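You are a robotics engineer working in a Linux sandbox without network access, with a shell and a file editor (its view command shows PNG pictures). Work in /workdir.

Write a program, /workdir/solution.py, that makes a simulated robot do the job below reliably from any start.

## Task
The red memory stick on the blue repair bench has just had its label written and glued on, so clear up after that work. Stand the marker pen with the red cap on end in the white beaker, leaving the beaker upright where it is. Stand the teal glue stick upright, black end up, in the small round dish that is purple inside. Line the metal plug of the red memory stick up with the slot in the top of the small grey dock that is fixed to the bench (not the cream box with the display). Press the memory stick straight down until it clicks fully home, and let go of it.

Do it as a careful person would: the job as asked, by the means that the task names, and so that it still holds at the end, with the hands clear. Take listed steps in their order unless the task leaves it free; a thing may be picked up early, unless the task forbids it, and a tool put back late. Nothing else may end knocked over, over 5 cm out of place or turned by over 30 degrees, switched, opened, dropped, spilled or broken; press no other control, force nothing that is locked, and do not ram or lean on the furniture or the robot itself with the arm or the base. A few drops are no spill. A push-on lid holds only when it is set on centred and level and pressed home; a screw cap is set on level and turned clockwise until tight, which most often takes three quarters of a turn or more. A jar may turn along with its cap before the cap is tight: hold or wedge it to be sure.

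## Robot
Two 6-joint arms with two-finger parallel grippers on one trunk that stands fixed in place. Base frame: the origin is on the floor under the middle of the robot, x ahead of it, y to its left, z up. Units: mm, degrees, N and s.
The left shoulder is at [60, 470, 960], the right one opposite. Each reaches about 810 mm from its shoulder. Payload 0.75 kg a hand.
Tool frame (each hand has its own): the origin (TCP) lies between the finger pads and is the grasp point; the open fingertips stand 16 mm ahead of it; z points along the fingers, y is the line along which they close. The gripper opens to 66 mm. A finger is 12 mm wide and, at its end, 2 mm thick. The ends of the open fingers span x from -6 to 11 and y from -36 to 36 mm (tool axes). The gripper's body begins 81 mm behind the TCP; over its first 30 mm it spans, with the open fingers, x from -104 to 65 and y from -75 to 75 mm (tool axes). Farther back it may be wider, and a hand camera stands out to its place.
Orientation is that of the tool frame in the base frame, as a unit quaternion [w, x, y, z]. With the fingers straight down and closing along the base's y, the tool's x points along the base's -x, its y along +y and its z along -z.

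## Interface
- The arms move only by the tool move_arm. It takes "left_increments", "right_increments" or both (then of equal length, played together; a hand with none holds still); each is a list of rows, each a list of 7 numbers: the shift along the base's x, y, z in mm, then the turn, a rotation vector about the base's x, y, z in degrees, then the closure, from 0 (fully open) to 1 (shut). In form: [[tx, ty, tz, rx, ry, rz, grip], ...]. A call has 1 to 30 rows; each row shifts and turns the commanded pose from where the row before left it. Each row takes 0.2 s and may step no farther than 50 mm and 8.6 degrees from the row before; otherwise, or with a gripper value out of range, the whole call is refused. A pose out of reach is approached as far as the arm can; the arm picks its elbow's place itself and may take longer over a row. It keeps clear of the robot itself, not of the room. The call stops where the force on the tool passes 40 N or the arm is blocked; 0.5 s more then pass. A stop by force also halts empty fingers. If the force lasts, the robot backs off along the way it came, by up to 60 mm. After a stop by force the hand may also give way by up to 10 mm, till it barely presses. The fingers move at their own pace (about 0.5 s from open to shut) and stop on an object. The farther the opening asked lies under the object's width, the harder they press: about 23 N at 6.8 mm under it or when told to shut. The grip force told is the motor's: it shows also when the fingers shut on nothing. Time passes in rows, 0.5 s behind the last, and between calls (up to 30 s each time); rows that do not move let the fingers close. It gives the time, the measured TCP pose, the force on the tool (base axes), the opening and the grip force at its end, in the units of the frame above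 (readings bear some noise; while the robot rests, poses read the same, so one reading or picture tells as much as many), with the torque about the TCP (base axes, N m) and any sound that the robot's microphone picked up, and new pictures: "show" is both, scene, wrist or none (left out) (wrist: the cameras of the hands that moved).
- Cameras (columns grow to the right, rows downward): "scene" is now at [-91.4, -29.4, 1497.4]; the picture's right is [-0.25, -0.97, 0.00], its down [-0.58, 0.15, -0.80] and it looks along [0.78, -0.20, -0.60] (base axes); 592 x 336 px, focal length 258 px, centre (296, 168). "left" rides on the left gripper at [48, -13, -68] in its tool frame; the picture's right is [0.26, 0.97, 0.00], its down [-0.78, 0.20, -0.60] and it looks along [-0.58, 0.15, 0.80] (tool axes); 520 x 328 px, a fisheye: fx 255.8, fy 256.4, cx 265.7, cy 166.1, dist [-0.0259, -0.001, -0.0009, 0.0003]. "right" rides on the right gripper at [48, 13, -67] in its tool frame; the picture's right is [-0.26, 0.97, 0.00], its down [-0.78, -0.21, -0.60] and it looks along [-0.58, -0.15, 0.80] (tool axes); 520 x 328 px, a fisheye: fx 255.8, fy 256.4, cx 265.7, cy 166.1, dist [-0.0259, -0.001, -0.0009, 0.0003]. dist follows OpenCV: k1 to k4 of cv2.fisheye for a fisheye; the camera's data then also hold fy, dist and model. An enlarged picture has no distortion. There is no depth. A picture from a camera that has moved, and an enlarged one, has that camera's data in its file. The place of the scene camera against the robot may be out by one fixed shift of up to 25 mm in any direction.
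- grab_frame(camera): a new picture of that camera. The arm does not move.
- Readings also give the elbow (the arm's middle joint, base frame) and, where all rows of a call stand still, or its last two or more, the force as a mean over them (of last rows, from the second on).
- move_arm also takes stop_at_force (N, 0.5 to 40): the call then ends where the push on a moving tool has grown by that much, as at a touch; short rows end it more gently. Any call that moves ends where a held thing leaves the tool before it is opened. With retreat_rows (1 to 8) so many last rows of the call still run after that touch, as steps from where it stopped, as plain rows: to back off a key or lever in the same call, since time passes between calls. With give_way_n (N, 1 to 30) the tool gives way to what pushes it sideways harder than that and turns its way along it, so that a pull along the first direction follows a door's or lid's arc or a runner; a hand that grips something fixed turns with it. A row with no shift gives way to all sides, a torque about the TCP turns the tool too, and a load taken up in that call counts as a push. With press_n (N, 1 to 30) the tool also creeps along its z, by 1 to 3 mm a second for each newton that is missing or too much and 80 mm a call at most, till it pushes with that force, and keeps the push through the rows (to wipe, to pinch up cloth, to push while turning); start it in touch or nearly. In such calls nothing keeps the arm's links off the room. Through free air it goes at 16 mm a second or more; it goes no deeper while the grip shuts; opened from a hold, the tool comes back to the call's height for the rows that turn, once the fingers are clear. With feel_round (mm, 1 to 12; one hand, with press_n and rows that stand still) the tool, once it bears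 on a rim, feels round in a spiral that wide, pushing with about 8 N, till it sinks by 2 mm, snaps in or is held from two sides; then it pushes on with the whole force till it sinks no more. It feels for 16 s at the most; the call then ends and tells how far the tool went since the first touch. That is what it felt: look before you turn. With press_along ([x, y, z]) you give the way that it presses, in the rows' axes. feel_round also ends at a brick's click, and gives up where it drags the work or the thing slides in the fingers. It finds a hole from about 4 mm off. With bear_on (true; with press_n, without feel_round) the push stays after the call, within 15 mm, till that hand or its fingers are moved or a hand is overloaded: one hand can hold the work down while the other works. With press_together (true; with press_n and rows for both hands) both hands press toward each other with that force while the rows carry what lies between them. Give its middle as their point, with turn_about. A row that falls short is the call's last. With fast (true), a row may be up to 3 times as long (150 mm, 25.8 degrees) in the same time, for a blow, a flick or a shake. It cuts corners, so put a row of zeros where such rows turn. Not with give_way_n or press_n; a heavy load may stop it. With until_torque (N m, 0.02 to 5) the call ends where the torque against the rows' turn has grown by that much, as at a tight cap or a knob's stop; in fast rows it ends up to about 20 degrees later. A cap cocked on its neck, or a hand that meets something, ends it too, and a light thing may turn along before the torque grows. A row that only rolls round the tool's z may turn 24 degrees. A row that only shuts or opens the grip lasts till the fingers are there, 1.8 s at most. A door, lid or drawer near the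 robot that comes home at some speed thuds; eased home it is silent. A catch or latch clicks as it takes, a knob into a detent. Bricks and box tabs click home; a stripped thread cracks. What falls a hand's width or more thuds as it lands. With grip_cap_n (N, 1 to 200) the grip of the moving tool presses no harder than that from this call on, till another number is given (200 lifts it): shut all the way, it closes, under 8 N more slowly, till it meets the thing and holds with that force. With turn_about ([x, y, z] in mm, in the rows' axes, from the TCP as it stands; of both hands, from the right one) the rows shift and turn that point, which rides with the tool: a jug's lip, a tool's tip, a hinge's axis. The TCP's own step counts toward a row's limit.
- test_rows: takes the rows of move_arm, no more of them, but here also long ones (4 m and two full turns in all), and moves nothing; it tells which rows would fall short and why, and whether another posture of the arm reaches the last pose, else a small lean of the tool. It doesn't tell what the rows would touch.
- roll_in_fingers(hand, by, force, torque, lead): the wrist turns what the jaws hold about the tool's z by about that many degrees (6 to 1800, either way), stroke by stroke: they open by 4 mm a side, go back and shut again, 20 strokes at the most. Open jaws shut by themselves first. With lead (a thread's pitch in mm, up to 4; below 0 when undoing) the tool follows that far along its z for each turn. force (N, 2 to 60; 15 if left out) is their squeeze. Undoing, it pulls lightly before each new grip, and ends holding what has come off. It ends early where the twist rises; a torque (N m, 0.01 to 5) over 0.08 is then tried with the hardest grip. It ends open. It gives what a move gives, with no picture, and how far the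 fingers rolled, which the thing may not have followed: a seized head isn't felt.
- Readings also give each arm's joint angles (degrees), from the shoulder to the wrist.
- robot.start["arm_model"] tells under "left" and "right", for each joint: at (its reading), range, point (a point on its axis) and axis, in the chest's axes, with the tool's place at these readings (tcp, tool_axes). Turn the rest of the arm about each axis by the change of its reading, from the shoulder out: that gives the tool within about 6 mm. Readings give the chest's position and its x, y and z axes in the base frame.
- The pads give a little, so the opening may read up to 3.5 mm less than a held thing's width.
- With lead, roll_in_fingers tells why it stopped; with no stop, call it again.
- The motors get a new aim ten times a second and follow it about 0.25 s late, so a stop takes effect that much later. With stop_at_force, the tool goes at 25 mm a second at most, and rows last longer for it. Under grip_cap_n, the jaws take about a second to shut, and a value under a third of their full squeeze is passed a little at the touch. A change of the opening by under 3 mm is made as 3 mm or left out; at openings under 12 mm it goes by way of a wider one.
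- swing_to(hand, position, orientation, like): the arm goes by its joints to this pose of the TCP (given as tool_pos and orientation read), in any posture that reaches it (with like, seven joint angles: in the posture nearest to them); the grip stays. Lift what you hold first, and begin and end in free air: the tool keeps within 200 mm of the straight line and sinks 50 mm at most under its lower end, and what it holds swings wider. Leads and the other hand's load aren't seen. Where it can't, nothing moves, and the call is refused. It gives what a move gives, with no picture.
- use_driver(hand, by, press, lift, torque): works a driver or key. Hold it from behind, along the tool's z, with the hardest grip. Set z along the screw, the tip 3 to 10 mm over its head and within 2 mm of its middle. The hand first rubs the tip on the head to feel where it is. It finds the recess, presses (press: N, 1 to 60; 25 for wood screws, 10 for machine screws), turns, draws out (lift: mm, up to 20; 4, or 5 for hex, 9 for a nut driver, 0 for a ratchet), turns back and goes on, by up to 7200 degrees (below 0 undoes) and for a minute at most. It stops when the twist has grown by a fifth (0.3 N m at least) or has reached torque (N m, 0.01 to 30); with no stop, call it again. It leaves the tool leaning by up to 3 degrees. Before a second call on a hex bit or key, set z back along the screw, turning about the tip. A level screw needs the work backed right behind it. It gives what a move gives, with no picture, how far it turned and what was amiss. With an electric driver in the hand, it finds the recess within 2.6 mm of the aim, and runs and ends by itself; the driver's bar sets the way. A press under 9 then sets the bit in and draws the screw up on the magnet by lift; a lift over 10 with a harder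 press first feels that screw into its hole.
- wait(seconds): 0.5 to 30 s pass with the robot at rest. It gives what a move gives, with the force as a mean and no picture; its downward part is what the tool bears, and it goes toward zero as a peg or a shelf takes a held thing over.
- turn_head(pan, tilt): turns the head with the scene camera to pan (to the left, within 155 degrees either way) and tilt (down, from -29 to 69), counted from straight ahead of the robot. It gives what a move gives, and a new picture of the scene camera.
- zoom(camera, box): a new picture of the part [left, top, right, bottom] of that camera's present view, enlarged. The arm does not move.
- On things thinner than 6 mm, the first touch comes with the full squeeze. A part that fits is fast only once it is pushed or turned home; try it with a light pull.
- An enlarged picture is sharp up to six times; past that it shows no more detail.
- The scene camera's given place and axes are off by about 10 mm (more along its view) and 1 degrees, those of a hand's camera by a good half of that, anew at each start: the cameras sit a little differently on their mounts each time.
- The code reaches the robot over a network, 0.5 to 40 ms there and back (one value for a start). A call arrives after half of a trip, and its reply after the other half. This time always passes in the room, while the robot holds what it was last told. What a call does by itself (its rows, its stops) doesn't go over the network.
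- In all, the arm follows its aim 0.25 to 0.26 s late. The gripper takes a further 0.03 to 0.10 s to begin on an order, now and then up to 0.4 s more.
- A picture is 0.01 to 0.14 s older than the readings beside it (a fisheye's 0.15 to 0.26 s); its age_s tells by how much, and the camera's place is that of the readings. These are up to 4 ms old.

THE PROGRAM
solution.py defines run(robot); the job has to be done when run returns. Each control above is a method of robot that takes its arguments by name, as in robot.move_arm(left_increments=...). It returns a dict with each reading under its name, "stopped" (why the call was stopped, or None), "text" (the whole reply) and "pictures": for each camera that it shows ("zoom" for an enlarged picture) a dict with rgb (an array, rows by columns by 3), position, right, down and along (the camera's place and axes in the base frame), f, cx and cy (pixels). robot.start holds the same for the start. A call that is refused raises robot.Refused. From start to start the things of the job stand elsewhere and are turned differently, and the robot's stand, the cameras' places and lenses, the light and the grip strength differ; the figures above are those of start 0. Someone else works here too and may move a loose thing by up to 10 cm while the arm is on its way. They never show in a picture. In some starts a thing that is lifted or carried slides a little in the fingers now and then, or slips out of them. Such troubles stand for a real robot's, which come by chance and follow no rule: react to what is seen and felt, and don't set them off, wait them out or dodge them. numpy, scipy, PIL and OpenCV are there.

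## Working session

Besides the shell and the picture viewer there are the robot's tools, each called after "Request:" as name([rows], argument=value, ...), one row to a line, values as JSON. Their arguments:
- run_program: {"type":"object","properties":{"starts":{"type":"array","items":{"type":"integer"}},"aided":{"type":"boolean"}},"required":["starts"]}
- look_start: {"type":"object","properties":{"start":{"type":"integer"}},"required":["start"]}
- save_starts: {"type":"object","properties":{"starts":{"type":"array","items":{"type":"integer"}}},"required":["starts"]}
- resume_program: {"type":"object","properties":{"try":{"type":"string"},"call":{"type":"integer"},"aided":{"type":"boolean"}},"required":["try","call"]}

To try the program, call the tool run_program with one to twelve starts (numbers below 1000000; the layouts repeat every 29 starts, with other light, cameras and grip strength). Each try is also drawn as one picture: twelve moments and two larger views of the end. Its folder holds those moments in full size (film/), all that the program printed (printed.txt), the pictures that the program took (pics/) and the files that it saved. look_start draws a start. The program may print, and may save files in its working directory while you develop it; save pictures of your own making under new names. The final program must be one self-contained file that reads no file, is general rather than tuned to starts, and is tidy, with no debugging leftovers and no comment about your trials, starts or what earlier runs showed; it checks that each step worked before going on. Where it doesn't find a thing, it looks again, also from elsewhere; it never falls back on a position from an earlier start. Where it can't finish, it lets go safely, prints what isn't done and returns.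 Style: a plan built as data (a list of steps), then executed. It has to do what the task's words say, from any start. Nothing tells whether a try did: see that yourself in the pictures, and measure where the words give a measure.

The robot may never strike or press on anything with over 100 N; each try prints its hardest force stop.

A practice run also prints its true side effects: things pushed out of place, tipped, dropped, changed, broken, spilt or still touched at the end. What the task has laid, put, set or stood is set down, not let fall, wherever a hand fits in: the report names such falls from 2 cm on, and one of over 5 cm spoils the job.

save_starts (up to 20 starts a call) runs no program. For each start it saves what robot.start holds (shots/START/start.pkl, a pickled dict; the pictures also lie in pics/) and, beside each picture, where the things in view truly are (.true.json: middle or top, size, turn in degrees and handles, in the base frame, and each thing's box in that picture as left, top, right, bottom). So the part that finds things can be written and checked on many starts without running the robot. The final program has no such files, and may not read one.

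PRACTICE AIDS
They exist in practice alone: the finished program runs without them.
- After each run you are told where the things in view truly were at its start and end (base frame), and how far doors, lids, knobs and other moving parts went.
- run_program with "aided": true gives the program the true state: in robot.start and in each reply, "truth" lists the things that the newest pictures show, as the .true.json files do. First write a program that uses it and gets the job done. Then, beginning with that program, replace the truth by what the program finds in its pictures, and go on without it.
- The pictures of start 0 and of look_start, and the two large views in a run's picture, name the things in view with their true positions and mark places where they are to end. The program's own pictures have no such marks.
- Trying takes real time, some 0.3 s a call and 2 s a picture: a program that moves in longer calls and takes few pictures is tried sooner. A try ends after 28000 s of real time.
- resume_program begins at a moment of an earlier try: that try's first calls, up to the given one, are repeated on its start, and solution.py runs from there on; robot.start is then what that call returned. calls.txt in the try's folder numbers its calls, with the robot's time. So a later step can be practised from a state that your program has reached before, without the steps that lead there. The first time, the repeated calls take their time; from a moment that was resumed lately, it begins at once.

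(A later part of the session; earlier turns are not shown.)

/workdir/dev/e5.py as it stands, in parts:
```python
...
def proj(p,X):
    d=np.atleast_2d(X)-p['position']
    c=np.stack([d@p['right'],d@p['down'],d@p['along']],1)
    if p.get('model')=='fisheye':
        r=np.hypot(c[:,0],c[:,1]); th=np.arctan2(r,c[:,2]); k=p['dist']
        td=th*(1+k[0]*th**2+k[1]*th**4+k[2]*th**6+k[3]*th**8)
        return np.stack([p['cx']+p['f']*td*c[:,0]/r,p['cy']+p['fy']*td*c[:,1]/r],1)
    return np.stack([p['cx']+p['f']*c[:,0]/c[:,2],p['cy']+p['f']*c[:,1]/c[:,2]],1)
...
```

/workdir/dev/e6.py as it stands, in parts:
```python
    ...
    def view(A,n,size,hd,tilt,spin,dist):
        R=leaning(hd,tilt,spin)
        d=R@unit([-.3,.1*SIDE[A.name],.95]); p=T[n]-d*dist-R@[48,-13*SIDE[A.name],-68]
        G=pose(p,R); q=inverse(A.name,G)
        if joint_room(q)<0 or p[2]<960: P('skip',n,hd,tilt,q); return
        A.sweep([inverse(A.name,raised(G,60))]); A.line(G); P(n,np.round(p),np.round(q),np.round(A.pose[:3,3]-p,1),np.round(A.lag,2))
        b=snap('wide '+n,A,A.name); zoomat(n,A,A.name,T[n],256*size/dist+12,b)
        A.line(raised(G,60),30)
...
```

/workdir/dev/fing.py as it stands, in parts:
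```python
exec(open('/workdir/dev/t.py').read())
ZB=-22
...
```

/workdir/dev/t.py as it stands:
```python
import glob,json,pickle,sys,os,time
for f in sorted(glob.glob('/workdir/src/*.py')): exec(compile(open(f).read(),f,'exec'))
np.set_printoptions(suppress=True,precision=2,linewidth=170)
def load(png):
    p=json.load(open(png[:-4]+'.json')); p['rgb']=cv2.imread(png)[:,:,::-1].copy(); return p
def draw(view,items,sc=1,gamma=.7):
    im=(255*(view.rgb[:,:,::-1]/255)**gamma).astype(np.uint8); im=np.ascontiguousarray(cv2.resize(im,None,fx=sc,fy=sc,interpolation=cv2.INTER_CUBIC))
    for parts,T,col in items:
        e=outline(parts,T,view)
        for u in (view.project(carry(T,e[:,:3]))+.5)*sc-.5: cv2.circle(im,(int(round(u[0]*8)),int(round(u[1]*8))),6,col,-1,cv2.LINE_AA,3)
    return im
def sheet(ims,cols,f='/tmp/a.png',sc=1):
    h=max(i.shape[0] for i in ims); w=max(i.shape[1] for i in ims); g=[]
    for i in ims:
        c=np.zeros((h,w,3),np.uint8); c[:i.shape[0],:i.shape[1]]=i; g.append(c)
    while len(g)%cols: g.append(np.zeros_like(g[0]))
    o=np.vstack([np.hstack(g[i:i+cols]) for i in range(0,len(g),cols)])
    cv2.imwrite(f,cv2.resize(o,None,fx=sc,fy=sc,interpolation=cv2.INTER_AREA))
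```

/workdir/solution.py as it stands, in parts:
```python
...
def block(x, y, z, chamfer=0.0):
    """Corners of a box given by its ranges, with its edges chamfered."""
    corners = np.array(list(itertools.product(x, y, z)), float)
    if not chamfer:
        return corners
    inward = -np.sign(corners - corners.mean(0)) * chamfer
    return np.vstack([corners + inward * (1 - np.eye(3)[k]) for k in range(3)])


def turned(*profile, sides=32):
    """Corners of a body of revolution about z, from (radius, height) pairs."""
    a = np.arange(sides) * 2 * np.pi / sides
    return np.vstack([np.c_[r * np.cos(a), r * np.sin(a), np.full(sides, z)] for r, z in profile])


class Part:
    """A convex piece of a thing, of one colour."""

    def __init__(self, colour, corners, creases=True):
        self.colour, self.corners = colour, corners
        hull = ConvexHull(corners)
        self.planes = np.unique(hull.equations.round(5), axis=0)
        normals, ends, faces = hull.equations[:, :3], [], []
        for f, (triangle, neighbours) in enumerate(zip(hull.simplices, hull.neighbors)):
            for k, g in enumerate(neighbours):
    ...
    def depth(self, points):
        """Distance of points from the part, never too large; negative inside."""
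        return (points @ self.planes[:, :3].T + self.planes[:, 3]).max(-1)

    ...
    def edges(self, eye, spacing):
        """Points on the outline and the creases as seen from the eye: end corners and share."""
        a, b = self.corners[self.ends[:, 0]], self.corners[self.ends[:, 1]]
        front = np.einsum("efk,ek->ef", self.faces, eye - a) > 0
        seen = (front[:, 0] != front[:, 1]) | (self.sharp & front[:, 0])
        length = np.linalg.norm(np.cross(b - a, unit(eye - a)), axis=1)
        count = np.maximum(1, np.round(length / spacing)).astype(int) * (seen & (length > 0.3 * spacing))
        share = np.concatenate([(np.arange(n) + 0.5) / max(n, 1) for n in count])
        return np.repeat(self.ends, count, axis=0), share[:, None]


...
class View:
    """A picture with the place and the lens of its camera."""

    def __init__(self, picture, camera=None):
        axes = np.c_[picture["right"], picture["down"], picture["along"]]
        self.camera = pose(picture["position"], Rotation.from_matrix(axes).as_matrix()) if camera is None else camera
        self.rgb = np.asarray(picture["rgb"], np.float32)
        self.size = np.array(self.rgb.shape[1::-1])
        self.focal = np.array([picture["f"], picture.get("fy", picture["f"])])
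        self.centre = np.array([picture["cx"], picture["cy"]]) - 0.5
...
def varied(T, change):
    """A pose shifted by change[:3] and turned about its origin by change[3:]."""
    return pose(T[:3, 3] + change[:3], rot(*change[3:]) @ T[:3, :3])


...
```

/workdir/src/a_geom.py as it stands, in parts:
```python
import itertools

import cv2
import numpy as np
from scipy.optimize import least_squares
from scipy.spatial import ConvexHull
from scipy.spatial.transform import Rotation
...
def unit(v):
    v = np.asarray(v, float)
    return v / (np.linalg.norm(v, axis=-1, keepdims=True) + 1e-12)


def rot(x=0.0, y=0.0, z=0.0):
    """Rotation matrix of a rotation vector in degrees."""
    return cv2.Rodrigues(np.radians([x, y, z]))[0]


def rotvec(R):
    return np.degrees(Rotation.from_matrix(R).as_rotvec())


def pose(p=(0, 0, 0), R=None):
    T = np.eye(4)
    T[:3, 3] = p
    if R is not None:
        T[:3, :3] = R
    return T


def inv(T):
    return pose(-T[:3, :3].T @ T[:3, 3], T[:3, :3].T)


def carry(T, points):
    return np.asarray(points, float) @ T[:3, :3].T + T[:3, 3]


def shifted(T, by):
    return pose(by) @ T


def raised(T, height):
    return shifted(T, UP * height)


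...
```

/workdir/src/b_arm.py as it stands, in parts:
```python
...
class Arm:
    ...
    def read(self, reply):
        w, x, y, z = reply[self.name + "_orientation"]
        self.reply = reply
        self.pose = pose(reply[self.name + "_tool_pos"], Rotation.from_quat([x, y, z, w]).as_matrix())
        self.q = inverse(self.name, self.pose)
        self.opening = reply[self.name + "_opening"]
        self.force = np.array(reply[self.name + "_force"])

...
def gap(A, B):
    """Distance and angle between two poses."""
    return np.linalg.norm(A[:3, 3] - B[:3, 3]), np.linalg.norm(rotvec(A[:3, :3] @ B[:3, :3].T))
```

View /tmp/a.png

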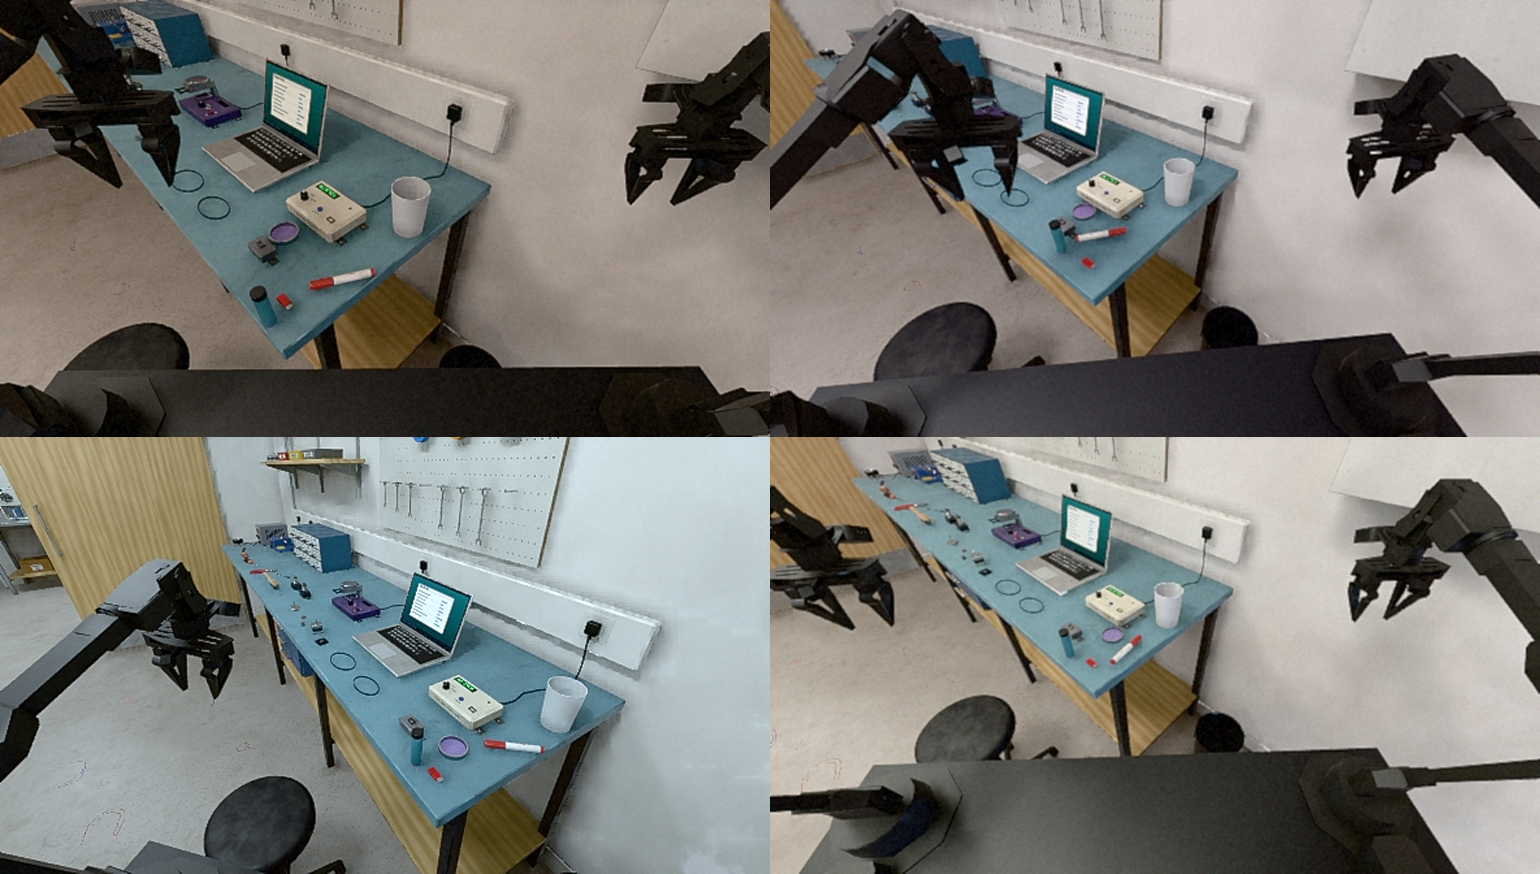

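```bash
cd /workdir && cp src/d_view.py dev/old_d_view.py && cp src/c_shape.py dev/old_c_shape.py && cat > src/c_shape.py <<'E'
# ------------------------------------------------------------------ shapes


def block(x, y, z, chamfer=0.0):
    """Corners of a box given by its ranges, with its edges chamfered."""
    corners = np.array(list(itertools.product(x, y, z)), float)
    if not chamfer:
        return corners
    inward = -np.sign(corners - corners.mean(0)) * chamfer
    return np.vstack([corners + inward * (1 - np.eye(3)[k]) for k in range(3)])


def turned(*profile, sides=32):
    """Corners of a body of revolution about z, from (radius, height) pairs."""
    a = np.arange(sides) * 2 * np.pi / sides
    return np.vstack([np.c_[r * np.cos(a), r * np.sin(a), np.full(sides, z)] for r, z in profile])


Edges = namedtuple("Edges", "point direction outward rim part ends share")


class Part:
    """A convex piece of a thing, of one colour."""

    def __init__(self, colour, corners, creases=True):
        self.colour, self.corners = colour, corners
        hull = ConvexHull(corners)
        self.planes = np.unique(hull.equations.round(5), axis=0)
        normals, ends, faces = hull.equations[:, :3], [], []
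        for f, (triangle, neighbours) in enumerate(zip(hull.simplices, hull.neighbors)):
            for k, g in enumerate(neighbours):
                if g > f and normals[f] @ normals[g] < 0.9999:
                    ends.append(np.delete(triangle, k))
                    faces.append(normals[[f, g]])
        self.ends, self.faces = np.array(ends), np.array(faces)
        self.sharp = creases & ((self.faces[:, 0] * self.faces[:, 1]).sum(1) < 0.85)

    def depth(self, points):
        """Distance of points from the part, never too large; negative inside."""
        return (points @ self.planes[:, :3].T + self.planes[:, 3]).max(-1)

    def hides(self, points, eye, margin=-0.15):
        start = points @ self.planes[:, :3].T + self.planes[:, 3] - margin
        rate = (eye - points) @ self.planes[:, :3].T + 1e-9
        crossing = -start / rate
        return np.where(rate < 0, crossing, 0).max(1).clip(0) < np.where(rate > 0, crossing, 1).min(1)

    def edges(self, eye, spacing, number):
        """Evenly spaced points on the rim and the creases as seen from the eye."""
        a, b = self.corners[self.ends[:, 0]], self.corners[self.ends[:, 1]]
        front = np.einsum("efk,ek->ef", self.faces, eye - a) > 0
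        rim = front[:, 0] != front[:, 1]
        across = np.cross(b - a, unit(eye - a))
        length = np.linalg.norm(across, axis=1) * (rim | self.sharp & front[:, 0]) + 1e-9
        stations = np.arange(spacing / 2, length.sum(), spacing)
        k = np.searchsorted(length.cumsum(), stations)
        share = ((length.cumsum()[k] - stations) / length[k])[:, None]
        outward = unit(across) * np.sign((across * (a - self.corners.mean(0))).sum(1))[:, None]
        return Edges(a[k] + share * (b - a)[k], unit(b - a)[k], outward[k], rim[k],
                     np.full(len(k), number), self.ends[k], share)


E
cat > src/d_view.py <<'E'
# ------------------------------------------------------------------ seeing

# Ranges of log(red / green), log(blue / green) and log(green), each taken against the bench top.
COLOURS = {
    "bench": ((-0.14, 0.12), (-0.07, 0.07), (-0.6, 0.5)),
    "red": ((0.75, 9), (-9, 9), (-9, 9)),
    "teal": ((-9, -0.2), (-0.1, 0.3), (-1.3, 0.4)),
    "purple": ((0.15, 0.75), (0.17, 9), (-1.2, 9)),
    "white": ((0.15, 0.52), (-0.16, 0.06), (0.0, 9)),
    "cream": ((0.22, 0.65), (-0.42, -0.13), (-0.3, 9)),
    "grey": ((0.14, 0.5), (-0.17, 0.08), (-1.4, 0.15)),
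    "black": ((-9, 9), (-9, 9), (-9, -0.85)),
}
COLOUR_BLUR = np.array([0.1, 0.05, 0.25], np.float32)


class View:
    """A picture with the place and the lens of its camera."""

    def __init__(self, picture, camera=None):
        self.camera = camera_pose(picture) if camera is None else camera
        self.rgb = np.asarray(picture["rgb"], np.float32)
        self.size = np.array(self.rgb.shape[1::-1])
        self.focal = np.array([picture["f"], picture.get("fy", picture["f"])])
        self.centre = np.array([picture["cx"], picture["cy"]]) - 0.5
        self.dist = picture["dist"] if picture.get("model") == "fisheye" else None
        blurred = cv2.GaussianBlur(self.rgb, (0, 0), 0.8)
        self.smooth = np.sqrt(blurred + 10)
        hues = np.log(blurred + 4) @ np.array([[1, 0, 0], [-1, -1, 1], [0, 1, 0]], np.float32)
        bluish = ((hues > [-0.55, -0.05, 3.9]) & (hues < [-0.15, 0.2, 9])).all(-1)
        self.hues = hues - (np.median(hues[bluish], 0) if bluish.mean() > 0.02 else np.float32([-0.3, 0.06, 4.7]))
        self.masks = {}

    @property
    def eye(self):
        return self.camera[:3, 3]

    def mask(self, colour):
        """How well each pixel has this colour, from 0 to 1."""
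        if colour not in self.masks:
            low, high = np.float32(COLOURS[colour]).T
            within = np.minimum(self.hues - low, high - self.hues) / COLOUR_BLUR
            self.masks[colour] = np.clip(within + 0.5, 0, 1).prod(-1)
        return self.masks[colour]

    def bent(self, theta):
        return theta * np.polyval([*self.dist[::-1], 1], theta ** 2)

    def project(self, points):
        c = (np.asarray(points) - self.eye) @ self.camera[:3, :3]
        if self.dist is None:
            return self.centre + self.focal * c[..., :2] / np.maximum(c[..., 2:], 1e-3)
        r = np.hypot(c[..., :1], c[..., 1:2]) + 1e-9
        return self.centre + self.focal * c[..., :2] / r * self.bent(np.arctan2(r, c[..., 2:]))

    def inside(self, pixels, margin=0):
        return ((pixels >= margin) & (pixels <= self.size - 1 - margin)).all(-1)

    def pixel_size(self, point):
        return np.linalg.norm(point - self.eye) / self.focal[0]


def camera_pose(picture):
    axes = np.c_[picture["right"], picture["down"], picture["along"]]
    return pose(picture["position"], Rotation.from_matrix(axes).as_matrix())


def sample(image, pixels):
    """The picture's values at an array of pixel positions with two or more axes."""
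    at = np.clip(pixels, -1, 9999).astype(np.float32).reshape(len(pixels), -1, 2)
    values = cv2.remap(image, at, None, cv2.INTER_LINEAR, borderMode=cv2.BORDER_REPLICATE)
    return values.reshape(pixels.shape[:-1] + image.shape[2:])


def outline(parts, T, view, spacing, blockers=()):
    """The edges of a thing that nothing hides from a view, in the thing's frame."""
    eye, found = carry(inv(T), view.eye), []
    for number, part in enumerate(parts):
        edges = part.edges(eye, spacing, number)
        keep = np.ones(len(edges.point), bool)
        for other in parts:
            if other is not part:
                keep &= ~other.hides(edges.point, eye)
        found.append([column[keep] for column in edges])
    edges = Edges(*map(np.concatenate, zip(*found)))
    keep = np.ones(len(edges.point), bool)
    for other, place in blockers:
        keep &= ~other.hides(carry(inv(place) @ T, edges.point), carry(inv(place), view.eye), 0.5)
    return Edges(*[column[keep] for column in edges]), len(keep)


def contrast(parts, T, view, width, shifts=np.zeros((1, 3)), blockers=()):
    """How well the thing's colours end at its outline, from 0 to 1, for each shift of its pose.

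    Whatever is hidden or outside the picture is left out, as long as half of the outline remains.
    """
    edges, whole = outline(parts, T, view, max(1.5 * width, 3.0), blockers)
    total, count = np.zeros(len(shifts)), np.zeros(len(shifts))
    for number, part in enumerate(parts):
        own = edges.rim & (edges.part == number)
        if part.colour and own.any():
            point, outward = edges.point[own], edges.outward[own]
            inward = min(width, 0.4 * np.ptp(part.corners, axis=0).min()) if part.colour != "purple" else width
            inner, outer = (view.project(carry(T, point + by * outward) + shifts[:, None]) for by in (-inward, width))
            seen = view.inside(inner) & view.inside(outer)
            mask = view.mask(part.colour)
            total += (seen * sample(mask, inner) * (1 - 0.8 * sample(mask, outer))).sum(1)
            count += seen.sum(1)
    visible = count / max(count.max(), 1) * len(edges.point) / max(whole, 1)
    return total / np.maximum(count, 1) * np.minimum(1, 2 * visible)


def match(parts, T, view, edges, reach, by_colour):
    """For each edge point, the nearest strong step across the edge: normal, offset, weight."""
    pixels = view.project(carry(T, edges.point))
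    normals = unit(view.project(carry(T, edges.point + 0.1 * edges.direction)) - pixels)[:, ::-1] * [1, -1]
    normals *= np.sign(((view.project(carry(T, edges.point + 0.1 * edges.outward)) - pixels) * normals).sum(1))[:, None]
    along = np.arange(-reach - 1, reach + 2)[:, None, None] * normals[:, None, None]
    aside = np.array([-1.5, 0, 1.5])[:, None] * (normals[:, None, None, ::-1] * [1, -1])
    at = pixels[:, None, None] + along + aside
    if by_colour:
        strength = np.zeros((len(at), 2 * reach + 1))
        for number, part in enumerate(parts):
            own = edges.rim & (edges.part == number)
            if part.colour and own.any():
                profile = gaussian_filter1d(sample(view.mask(part.colour), at[own]).mean(2), 1 + reach / 12)
                strength[own] = (profile[:, :-2] - profile[:, 2:]).clip(0) * (3 + reach / 4)
    else:
        profile = sample(view.smooth, at).mean(2)
        strength = np.linalg.norm(profile[:, 2:] - profile[:, :-2], axis=-1)
    before, here, after = strength[:, :-2], strength[:, 1:-1], strength[:, 2:]
    offsets = np.arange(1 - reach, reach)
    merit = ((here >= before) & (here > after)) * np.tanh(here / 1.2) * np.exp(-(offsets / (0.7 * reach)) ** 2)
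    best = np.arange(len(at)), merit.argmax(1)
    fine = 0.5 * (before - after)[best] / np.minimum((before - 2 * here + after)[best], -1e-6)
    weight = np.tanh(np.maximum(here[best] - 0.12, 0) / 0.5) * (merit[best] > 0) * view.inside(pixels, 3)
    return normals, offsets[best[1]] + fine.clip(-0.5, 0.5), weight


def varied(T, change):
    """A pose shifted by change[:3] and turned about its origin by change[3:]."""
    return pose(T[:3, 3] + change[:3], rot(*change[3:]) @ T[:3, :3])


def fit(parts, T, view, spread, slack, blockers=()):
    """Refines a thing's pose, first on the borders of its colours and then on all of its edges.

    spread holds the six deviations (mm, degrees) by which the pose may stray from the given one;
    slack is how far in mm the edges may lie from where they are first sought.
    """
    expected, spread = T, np.array(spread, float)
    for by_colour, shrink in [(True, s) for s in (1, 1, 0.7, 0.5, 0.35)] + [(False, s) for s in (0.3, 0.2, 0, 0, 0)]:
        pixel = view.pixel_size(T[:3, 3])
        edges, _ = outline(parts, T, view, 4 * pixel, blockers)
        if len(edges.point) < 8:
            break
        reach = int(np.clip(shrink * slack / pixel, 3, 48))
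        normals, offset, weight = match(parts, T, view, edges, reach, by_colour)
        pixels = view.project(carry(T, edges.point))
        slopes = np.stack([((view.project(carry(varied(T, 0.01 * e), edges.point)) - pixels) * normals).sum(1)
                           for e in np.eye(6)], 1) / 0.01
        stray = np.r_[T[:3, 3] - expected[:3, 3], rotvec(T[:3, :3] @ expected[:3, :3].T)]
        change, left = np.zeros(6), 0.5 * offset
        for _ in range(3):
            trust = np.sqrt(weight / (1 + (left / (0.2 * reach)) ** 2)) / (0.5 * reach)
            change = np.linalg.lstsq(np.vstack([slopes * trust[:, None], np.diag(1 / spread)]),
                                     np.r_[offset * trust, -stray / spread], rcond=None)[0]
            left = offset - slopes @ change
        T = varied(T, change)
    return T


def likeness(parts, T, view, blockers=()):
    """How well a thing in this pose agrees with the picture, in colours and edges, from 0 to 1."""
    pixel = view.pixel_size(T[:3, 3])
    edges, _ = outline(parts, T, view, 4 * pixel, blockers)
    if len(edges.point) < 8:
        return 0.0
    _, offset, weight = match(parts, T, view, edges, 4, False)
    seen = view.inside(view.project(carry(T, edges.point)), 3) & edges.rim
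    sharp = (weight * np.exp(-(offset / 2) ** 2))[seen].sum() / max(seen.sum(), 0.5 * edges.rim.sum(), 1)
    return float(np.sqrt(sharp * contrast(parts, T, view, max(1.5, 2.5 * pixel), blockers=blockers)[0]))


def search(parts, poses, view, radius, width, blockers=(), keep=4):
    """The best few of the poses given, each shifted over the bench by up to radius."""
    steps = np.arange(-radius, radius + 0.1, 0.7 * width)
    shifts = np.array([(x, y, 0) for x in steps for y in steps if np.hypot(x, y) <= radius + width])
    found = []
    for T in poses:
        near = shifts[view.inside(view.project(T[:3, 3] + shifts), -20)]
        if len(near):
            scores = contrast(parts, T, view, width, near, blockers)
            found.append((scores.max(), shifted(T, near[scores.argmax()])))
    best = []
    for score, T in sorted(found, key=lambda item: -item[0]):
        if score > 0.15 and len(best) < keep and all(np.max(np.divide(gap(T, B), [4 * width, 25])) > 1 for B in best):
            best.append(T)
    return best


E
python - <<'E'
s=open('/workdir/src/a_geom.py').read()
s=s.replace("import itertools\n","import itertools\nfrom collections import namedtuple\n").replace("from scipy.optimize import least_squares\n","from scipy.ndimage import gaussian_filter1d\n")
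open('/workdir/src/a_geom.py','w').write(s)
s=open('/workdir/dev/t.py').read()
s=s.replace("e=outline(parts,T,view)","e=outline(parts,T,view,5*view.pixel_size(T[:3,3]))[0]").replace("e[:,:3]","e.point")
s+="from scipy.optimize import least_squares\n"
open('/workdir/dev/t.py','w').write(s)
E
cat > dev/shape3.py <<'E'
exec(open('/workdir/dev/t.py').read())
import inspect
def P(C,cols,raw): return C if raw else [Part(k,c) for k,c in zip(cols,C)]
def pen(r=8.7,e=-59,w=17,c0=20,rc=9.1,tp=64,rt=7,L=67.5,raw=False):
    return P([turned((r,-L),(r,e)),turned((r,e),(r,w)),turned((rc,c0),(rc,tp),(rt,L))],['red','white','red'],raw)
def glue(rf=11.8,f=-43.8,r=12.85,c0=37.4,rc=13.15,H=49,raw=False):
    return P([turned((rf,-H),(rf,f)),turned((r,f),(r,c0)),turned((rc,c0),(rc,H))],[None,'teal','black'],raw)
def dish(r=35,H=6,ri=31.9,raw=False):
    return P([turned((r,-H),(r,H)),turned((ri,H-.2),(ri,H+.05))],[None,'purple'],raw)
def beaker(r0=35,r=43.5,H=60,raw=False):
    return P([turned((r0,-H),(r,H))],['white'],raw)
def writer(L=80,W=55,H=20,c=6,raw=False):
    return P([block((-L,L),(-W,W),(-H,H),c)],['cream'],raw)
def dock(L=30,W=20,H=25,c=3,a=9.4,b=5.85,top=30,raw=False):
    return P([block((-L,L),(-W,W),(-15,H-15),c),block((-a,a),(-b,b),(H-15,top-15))],['grey',None],raw)
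def stick(w=9,t=4.5,l=32,c=2,a=6,b=2.25,raw=False):
    return P([block((-w,w),(-t,t),(20.5-l,20.5),c),block((-a,a),(-b,b),(-20.5,20.5-l))],['red',None],raw)
def truepose(name,tr):
    if name=='writer': return pose(np.array(tr['memory stick dock']['centre'])*[1,1,0]+[113,-113,920],rot(z=45))
    if name=='memory stick': return pose(np.array(tr['memory stick dock']['centre'])*[1,1,0]+[-134,-77,904.5],rot(z=45)@np.array([[0,0,1],[1,0,0],[0,1,0]]))
    t=tr[name]; c=np.array(t['centre'])
    if name=='marker pen': return pose(c,rot(z=t['yaw'])@rot(y=90))
    return pose(c,rot(z=t['yaw']))
def locate(parts,T0,v,w):
    best=(None,0)
    for T in search(parts,[raised(T0,h) for h in (-12,0,12)],v,45,w):
        T=fit(parts,T,v,(20,20,15,4,4,4),2*w); g=likeness(parts,T,v)
        if g>best[1]: best=T,g
    return best
def shapefit(make,p0,free,views,Ts,iters=8,r0=6):
    p=dict(p0)
    for it in range(iters):
        parts=make(**p); data=[]
        for v,T in zip(views,Ts):
            e=outline(parts,T,v,5*v.pixel_size(T[:3,3]))[0]; reach=max(3,r0-it)
            n,o,w=match(parts,T,v,e,reach,it<2); data.append((e,v.project(carry(T,e.point))+n*o[:,None],n,w))
        def res(x):
            q=dict(p); q.update(zip(free,x[:len(free)])); C=make(raw=True,**q); r=[]
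            for k,(v,T,(e,tg,n,w)) in enumerate(zip(views,Ts,data)):
                X=np.zeros((len(e.point),3))
                for i,c in enumerate(C):
                    m=e.part==i; a=c[e.ends[m,0]];b=c[e.ends[m,1]]; X[m]=a+e.share[m]*(b-a)
                d=x[len(free)+6*k:][:6]
                r.append(((v.project(carry(varied(T,d),X))-tg)*n).sum(1)*np.sqrt(w)); r.append(d*.05)
            r.append((x[:len(free)]-[p[k] for k in free])*.3)
            return np.concatenate(r)
        s=least_squares(res,np.r_[[p[k] for k in free],np.zeros(6*len(views))],loss='soft_l1',f_scale=.7,max_nfev=6)
        p.update(zip(free,s.x[:len(free)])); Ts=[varied(T,s.x[len(free)+6*k:][:6]) for k,T in enumerate(Ts)]
    print({k:round(float(v),2) for k,v in p.items()},'rms',np.sqrt(np.mean(s.fun**2)).round(2))
    return p,Ts
if __name__=='__main__':
  ims=[]
  for name,mk,free,w in (('marker pen',pen,['r','e','w','c0','rc','tp','rt'],5),('rinsing beaker',beaker,['r0','r'],10),('writer',writer,['L','W','c'],10)):
    V=[];Ts=[]
    for s in (3,12,20,23):
        o=pickle.load(open(f'runs/010_start{s}/out.pkl','rb')); tr={t['name']:t for t in o[0]['truth']}
        E=[e for e in o if e['tag']==name or name=='writer' and e['tag']=='all']
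        if name=='writer': E+=[e for e in pickle.load(open(f'runs/011_start{s}/out.pkl','rb')) if e['zoom'] and e['open']>60]
        for e in E:
            v=View(e['pic']); T0=truepose(name,tr); t=time.time()
            T,g=locate(mk(),T0,v,w); print(name,s,e['cam'],round(g,2),round(time.time()-t,2),*([T[:3,3]-T0[:3,3],rotvec(T[:3,:3]@T0[:3,:3].T)] if g else []))
            if g>.33: V.append(v);Ts.append(T)
    p0={k:v.default for k,v in inspect.signature(mk).parameters.items() if k!='raw'}
    p,Ts=shapefit(mk,p0,free,V,Ts,r0=10)
    ims+=[draw(v,[(mk(**p),T,(0,255,255))]) for v,T in list(zip(V,Ts))[-3:]]
  sheet(ims,3,sc=.8)
E
python dev/shape3.py
```

```text
marker pen 3 scene 0.88 0.08 [  8.03 -32.73  18.21] [-2.12 -2.26 -1.4 ]
marker pen 3 right 0.83 0.09 [-3.85  6.88  5.37] [ 1.37 -0.05 -1.81]
marker pen 3 right 0.87 0.07 [-0.21  7.78  5.27] [ 0.09 -0.12 -2.08]
marker pen 12 scene 0.84 0.07 [12.88 21.87  9.16] [-1.14 -1.52  0.11]
marker pen 12 right 0.89 0.06 [ 6.84 -2.27 -6.33] [-1.56 -1.76 -0.48]
marker pen 12 right 0.89 0.07 [ 5.5  -8.91 -6.72] [-0.01 -3.7  -0.54]
marker pen 20 scene 0.91 0.07 [ 8.39 14.31 19.83] [-0.42 -0.81 -0.92]
marker pen 20 right 0.83 0.11 [6.74 3.15 7.85] [ 0.43 -0.14 -2.99]
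marker pen 20 right 0.86 0.07 [ 6.73 -3.91  0.77] [-0.75 -0.52 -3.38]
marker pen 23 scene 0.91 0.07 [-11.11  -8.79   4.5 ] [ 0.22  1.3  -0.19]
marker pen 23 right 0.82 0.11 [ 1.23  0.64 -0.18] [ 0.02  0.71 -2.6 ]
marker pen 23 right 0.87 0.06 [ 6.85 -6.38 -1.24] [-0.67  0.64 -2.12]
{'r': 8.69, 'e': -59.69, 'w': 18.56, 'c0': 20.82, 'rc': 9.16, 'tp': 63.29, 'rt': 6.95, 'L': 67.5} rms 0.48
rinsing beaker 3 scene 0.87 0.03 [-10.05 -26.09  37.5 ] [-1.58 -0.83  0.2 ]
rinsing beaker 3 right 0.84 0.04 [-4.11  5.78  5.78] [ 2.39 -0.68 -2.77]
rinsing beaker 12 scene 0.83 0.03 [-7.34 27.06 27.3 ] [ 0.62 -1.44 -1.47]
rinsing beaker 12 right 0.81 0.04 [ 0.53 -2.75 -4.51] [-1.86  0.39  5.65]
rinsing beaker 20 scene 0.89 0.03 [-9.06 17.04 34.93] [ 0.08 -1.19  2.56]
rinsing beaker 20 right 0.73 0.04 [ 5.23 -2.1  11.11] [ 1.85 -0.72 -4.95]
rinsing beaker 23 scene 0.91 0.03 [-18.3   -5.54   7.66] [-0.67  0.26  1.41]
rinsing beaker 23 right 0.81 0.06 [-1.85 -0.59 -0.1 ] [ 0.74  1.15 -4.91]
{'r0': 36.16, 'r': 43.97, 'H': 60.0} rms 0.22
writer 3 scene 0.75 0.03 [ -7.19 -43.84  41.08] [-2.08 -4.66  2.41]
writer 3 left 0.91 0.05 [-15.02   9.53  23.55] [ 5.9   2.44 -0.67]
writer 3 right 0.68 0.03 [ -8.74 -14.01  22.99] [ 3.27 -0.93  0.94]
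writer 12 scene 0.76 0.02 [-19.44   4.78  43.02] [-1.46 -2.53  0.04]
writer 12 left 0.85 0.03 [ -0.78 -27.16  24.91] [-2.98 -3.15 -0.15]
writer 12 right 0.63 0.03 [ -0.06 -33.79  14.02] [-1.09 -0.64  0.38]
writer 20 scene 0.8 0.02 [ 4.31  8.23 44.21] [-4.09 -1.88 -1.92]
writer 20 left 0.82 0.03 [-14.25   0.1    9.77] [2.39 5.13 0.06]
writer 20 right 0.57 0.03 [  0.03 -20.35  20.92] [ 2.36 -0.36  0.49]
writer 23 scene 0.86 0.04 [-54.65 -22.43  44.28] [ 1.18 -0.47  0.97]
writer 23 left 0.86 0.05 [-23.75 -12.65  21.28] [ 0.56  4.11 -2.33]
writer 23 right 0.72 0.03 [ -4.39 -29.19  14.63] [ 0.38  0.31 -1.17]
{'L': 88.9, 'W': 59.55, 'H': 20.0, 'c': 7.09} rms 0.43
```

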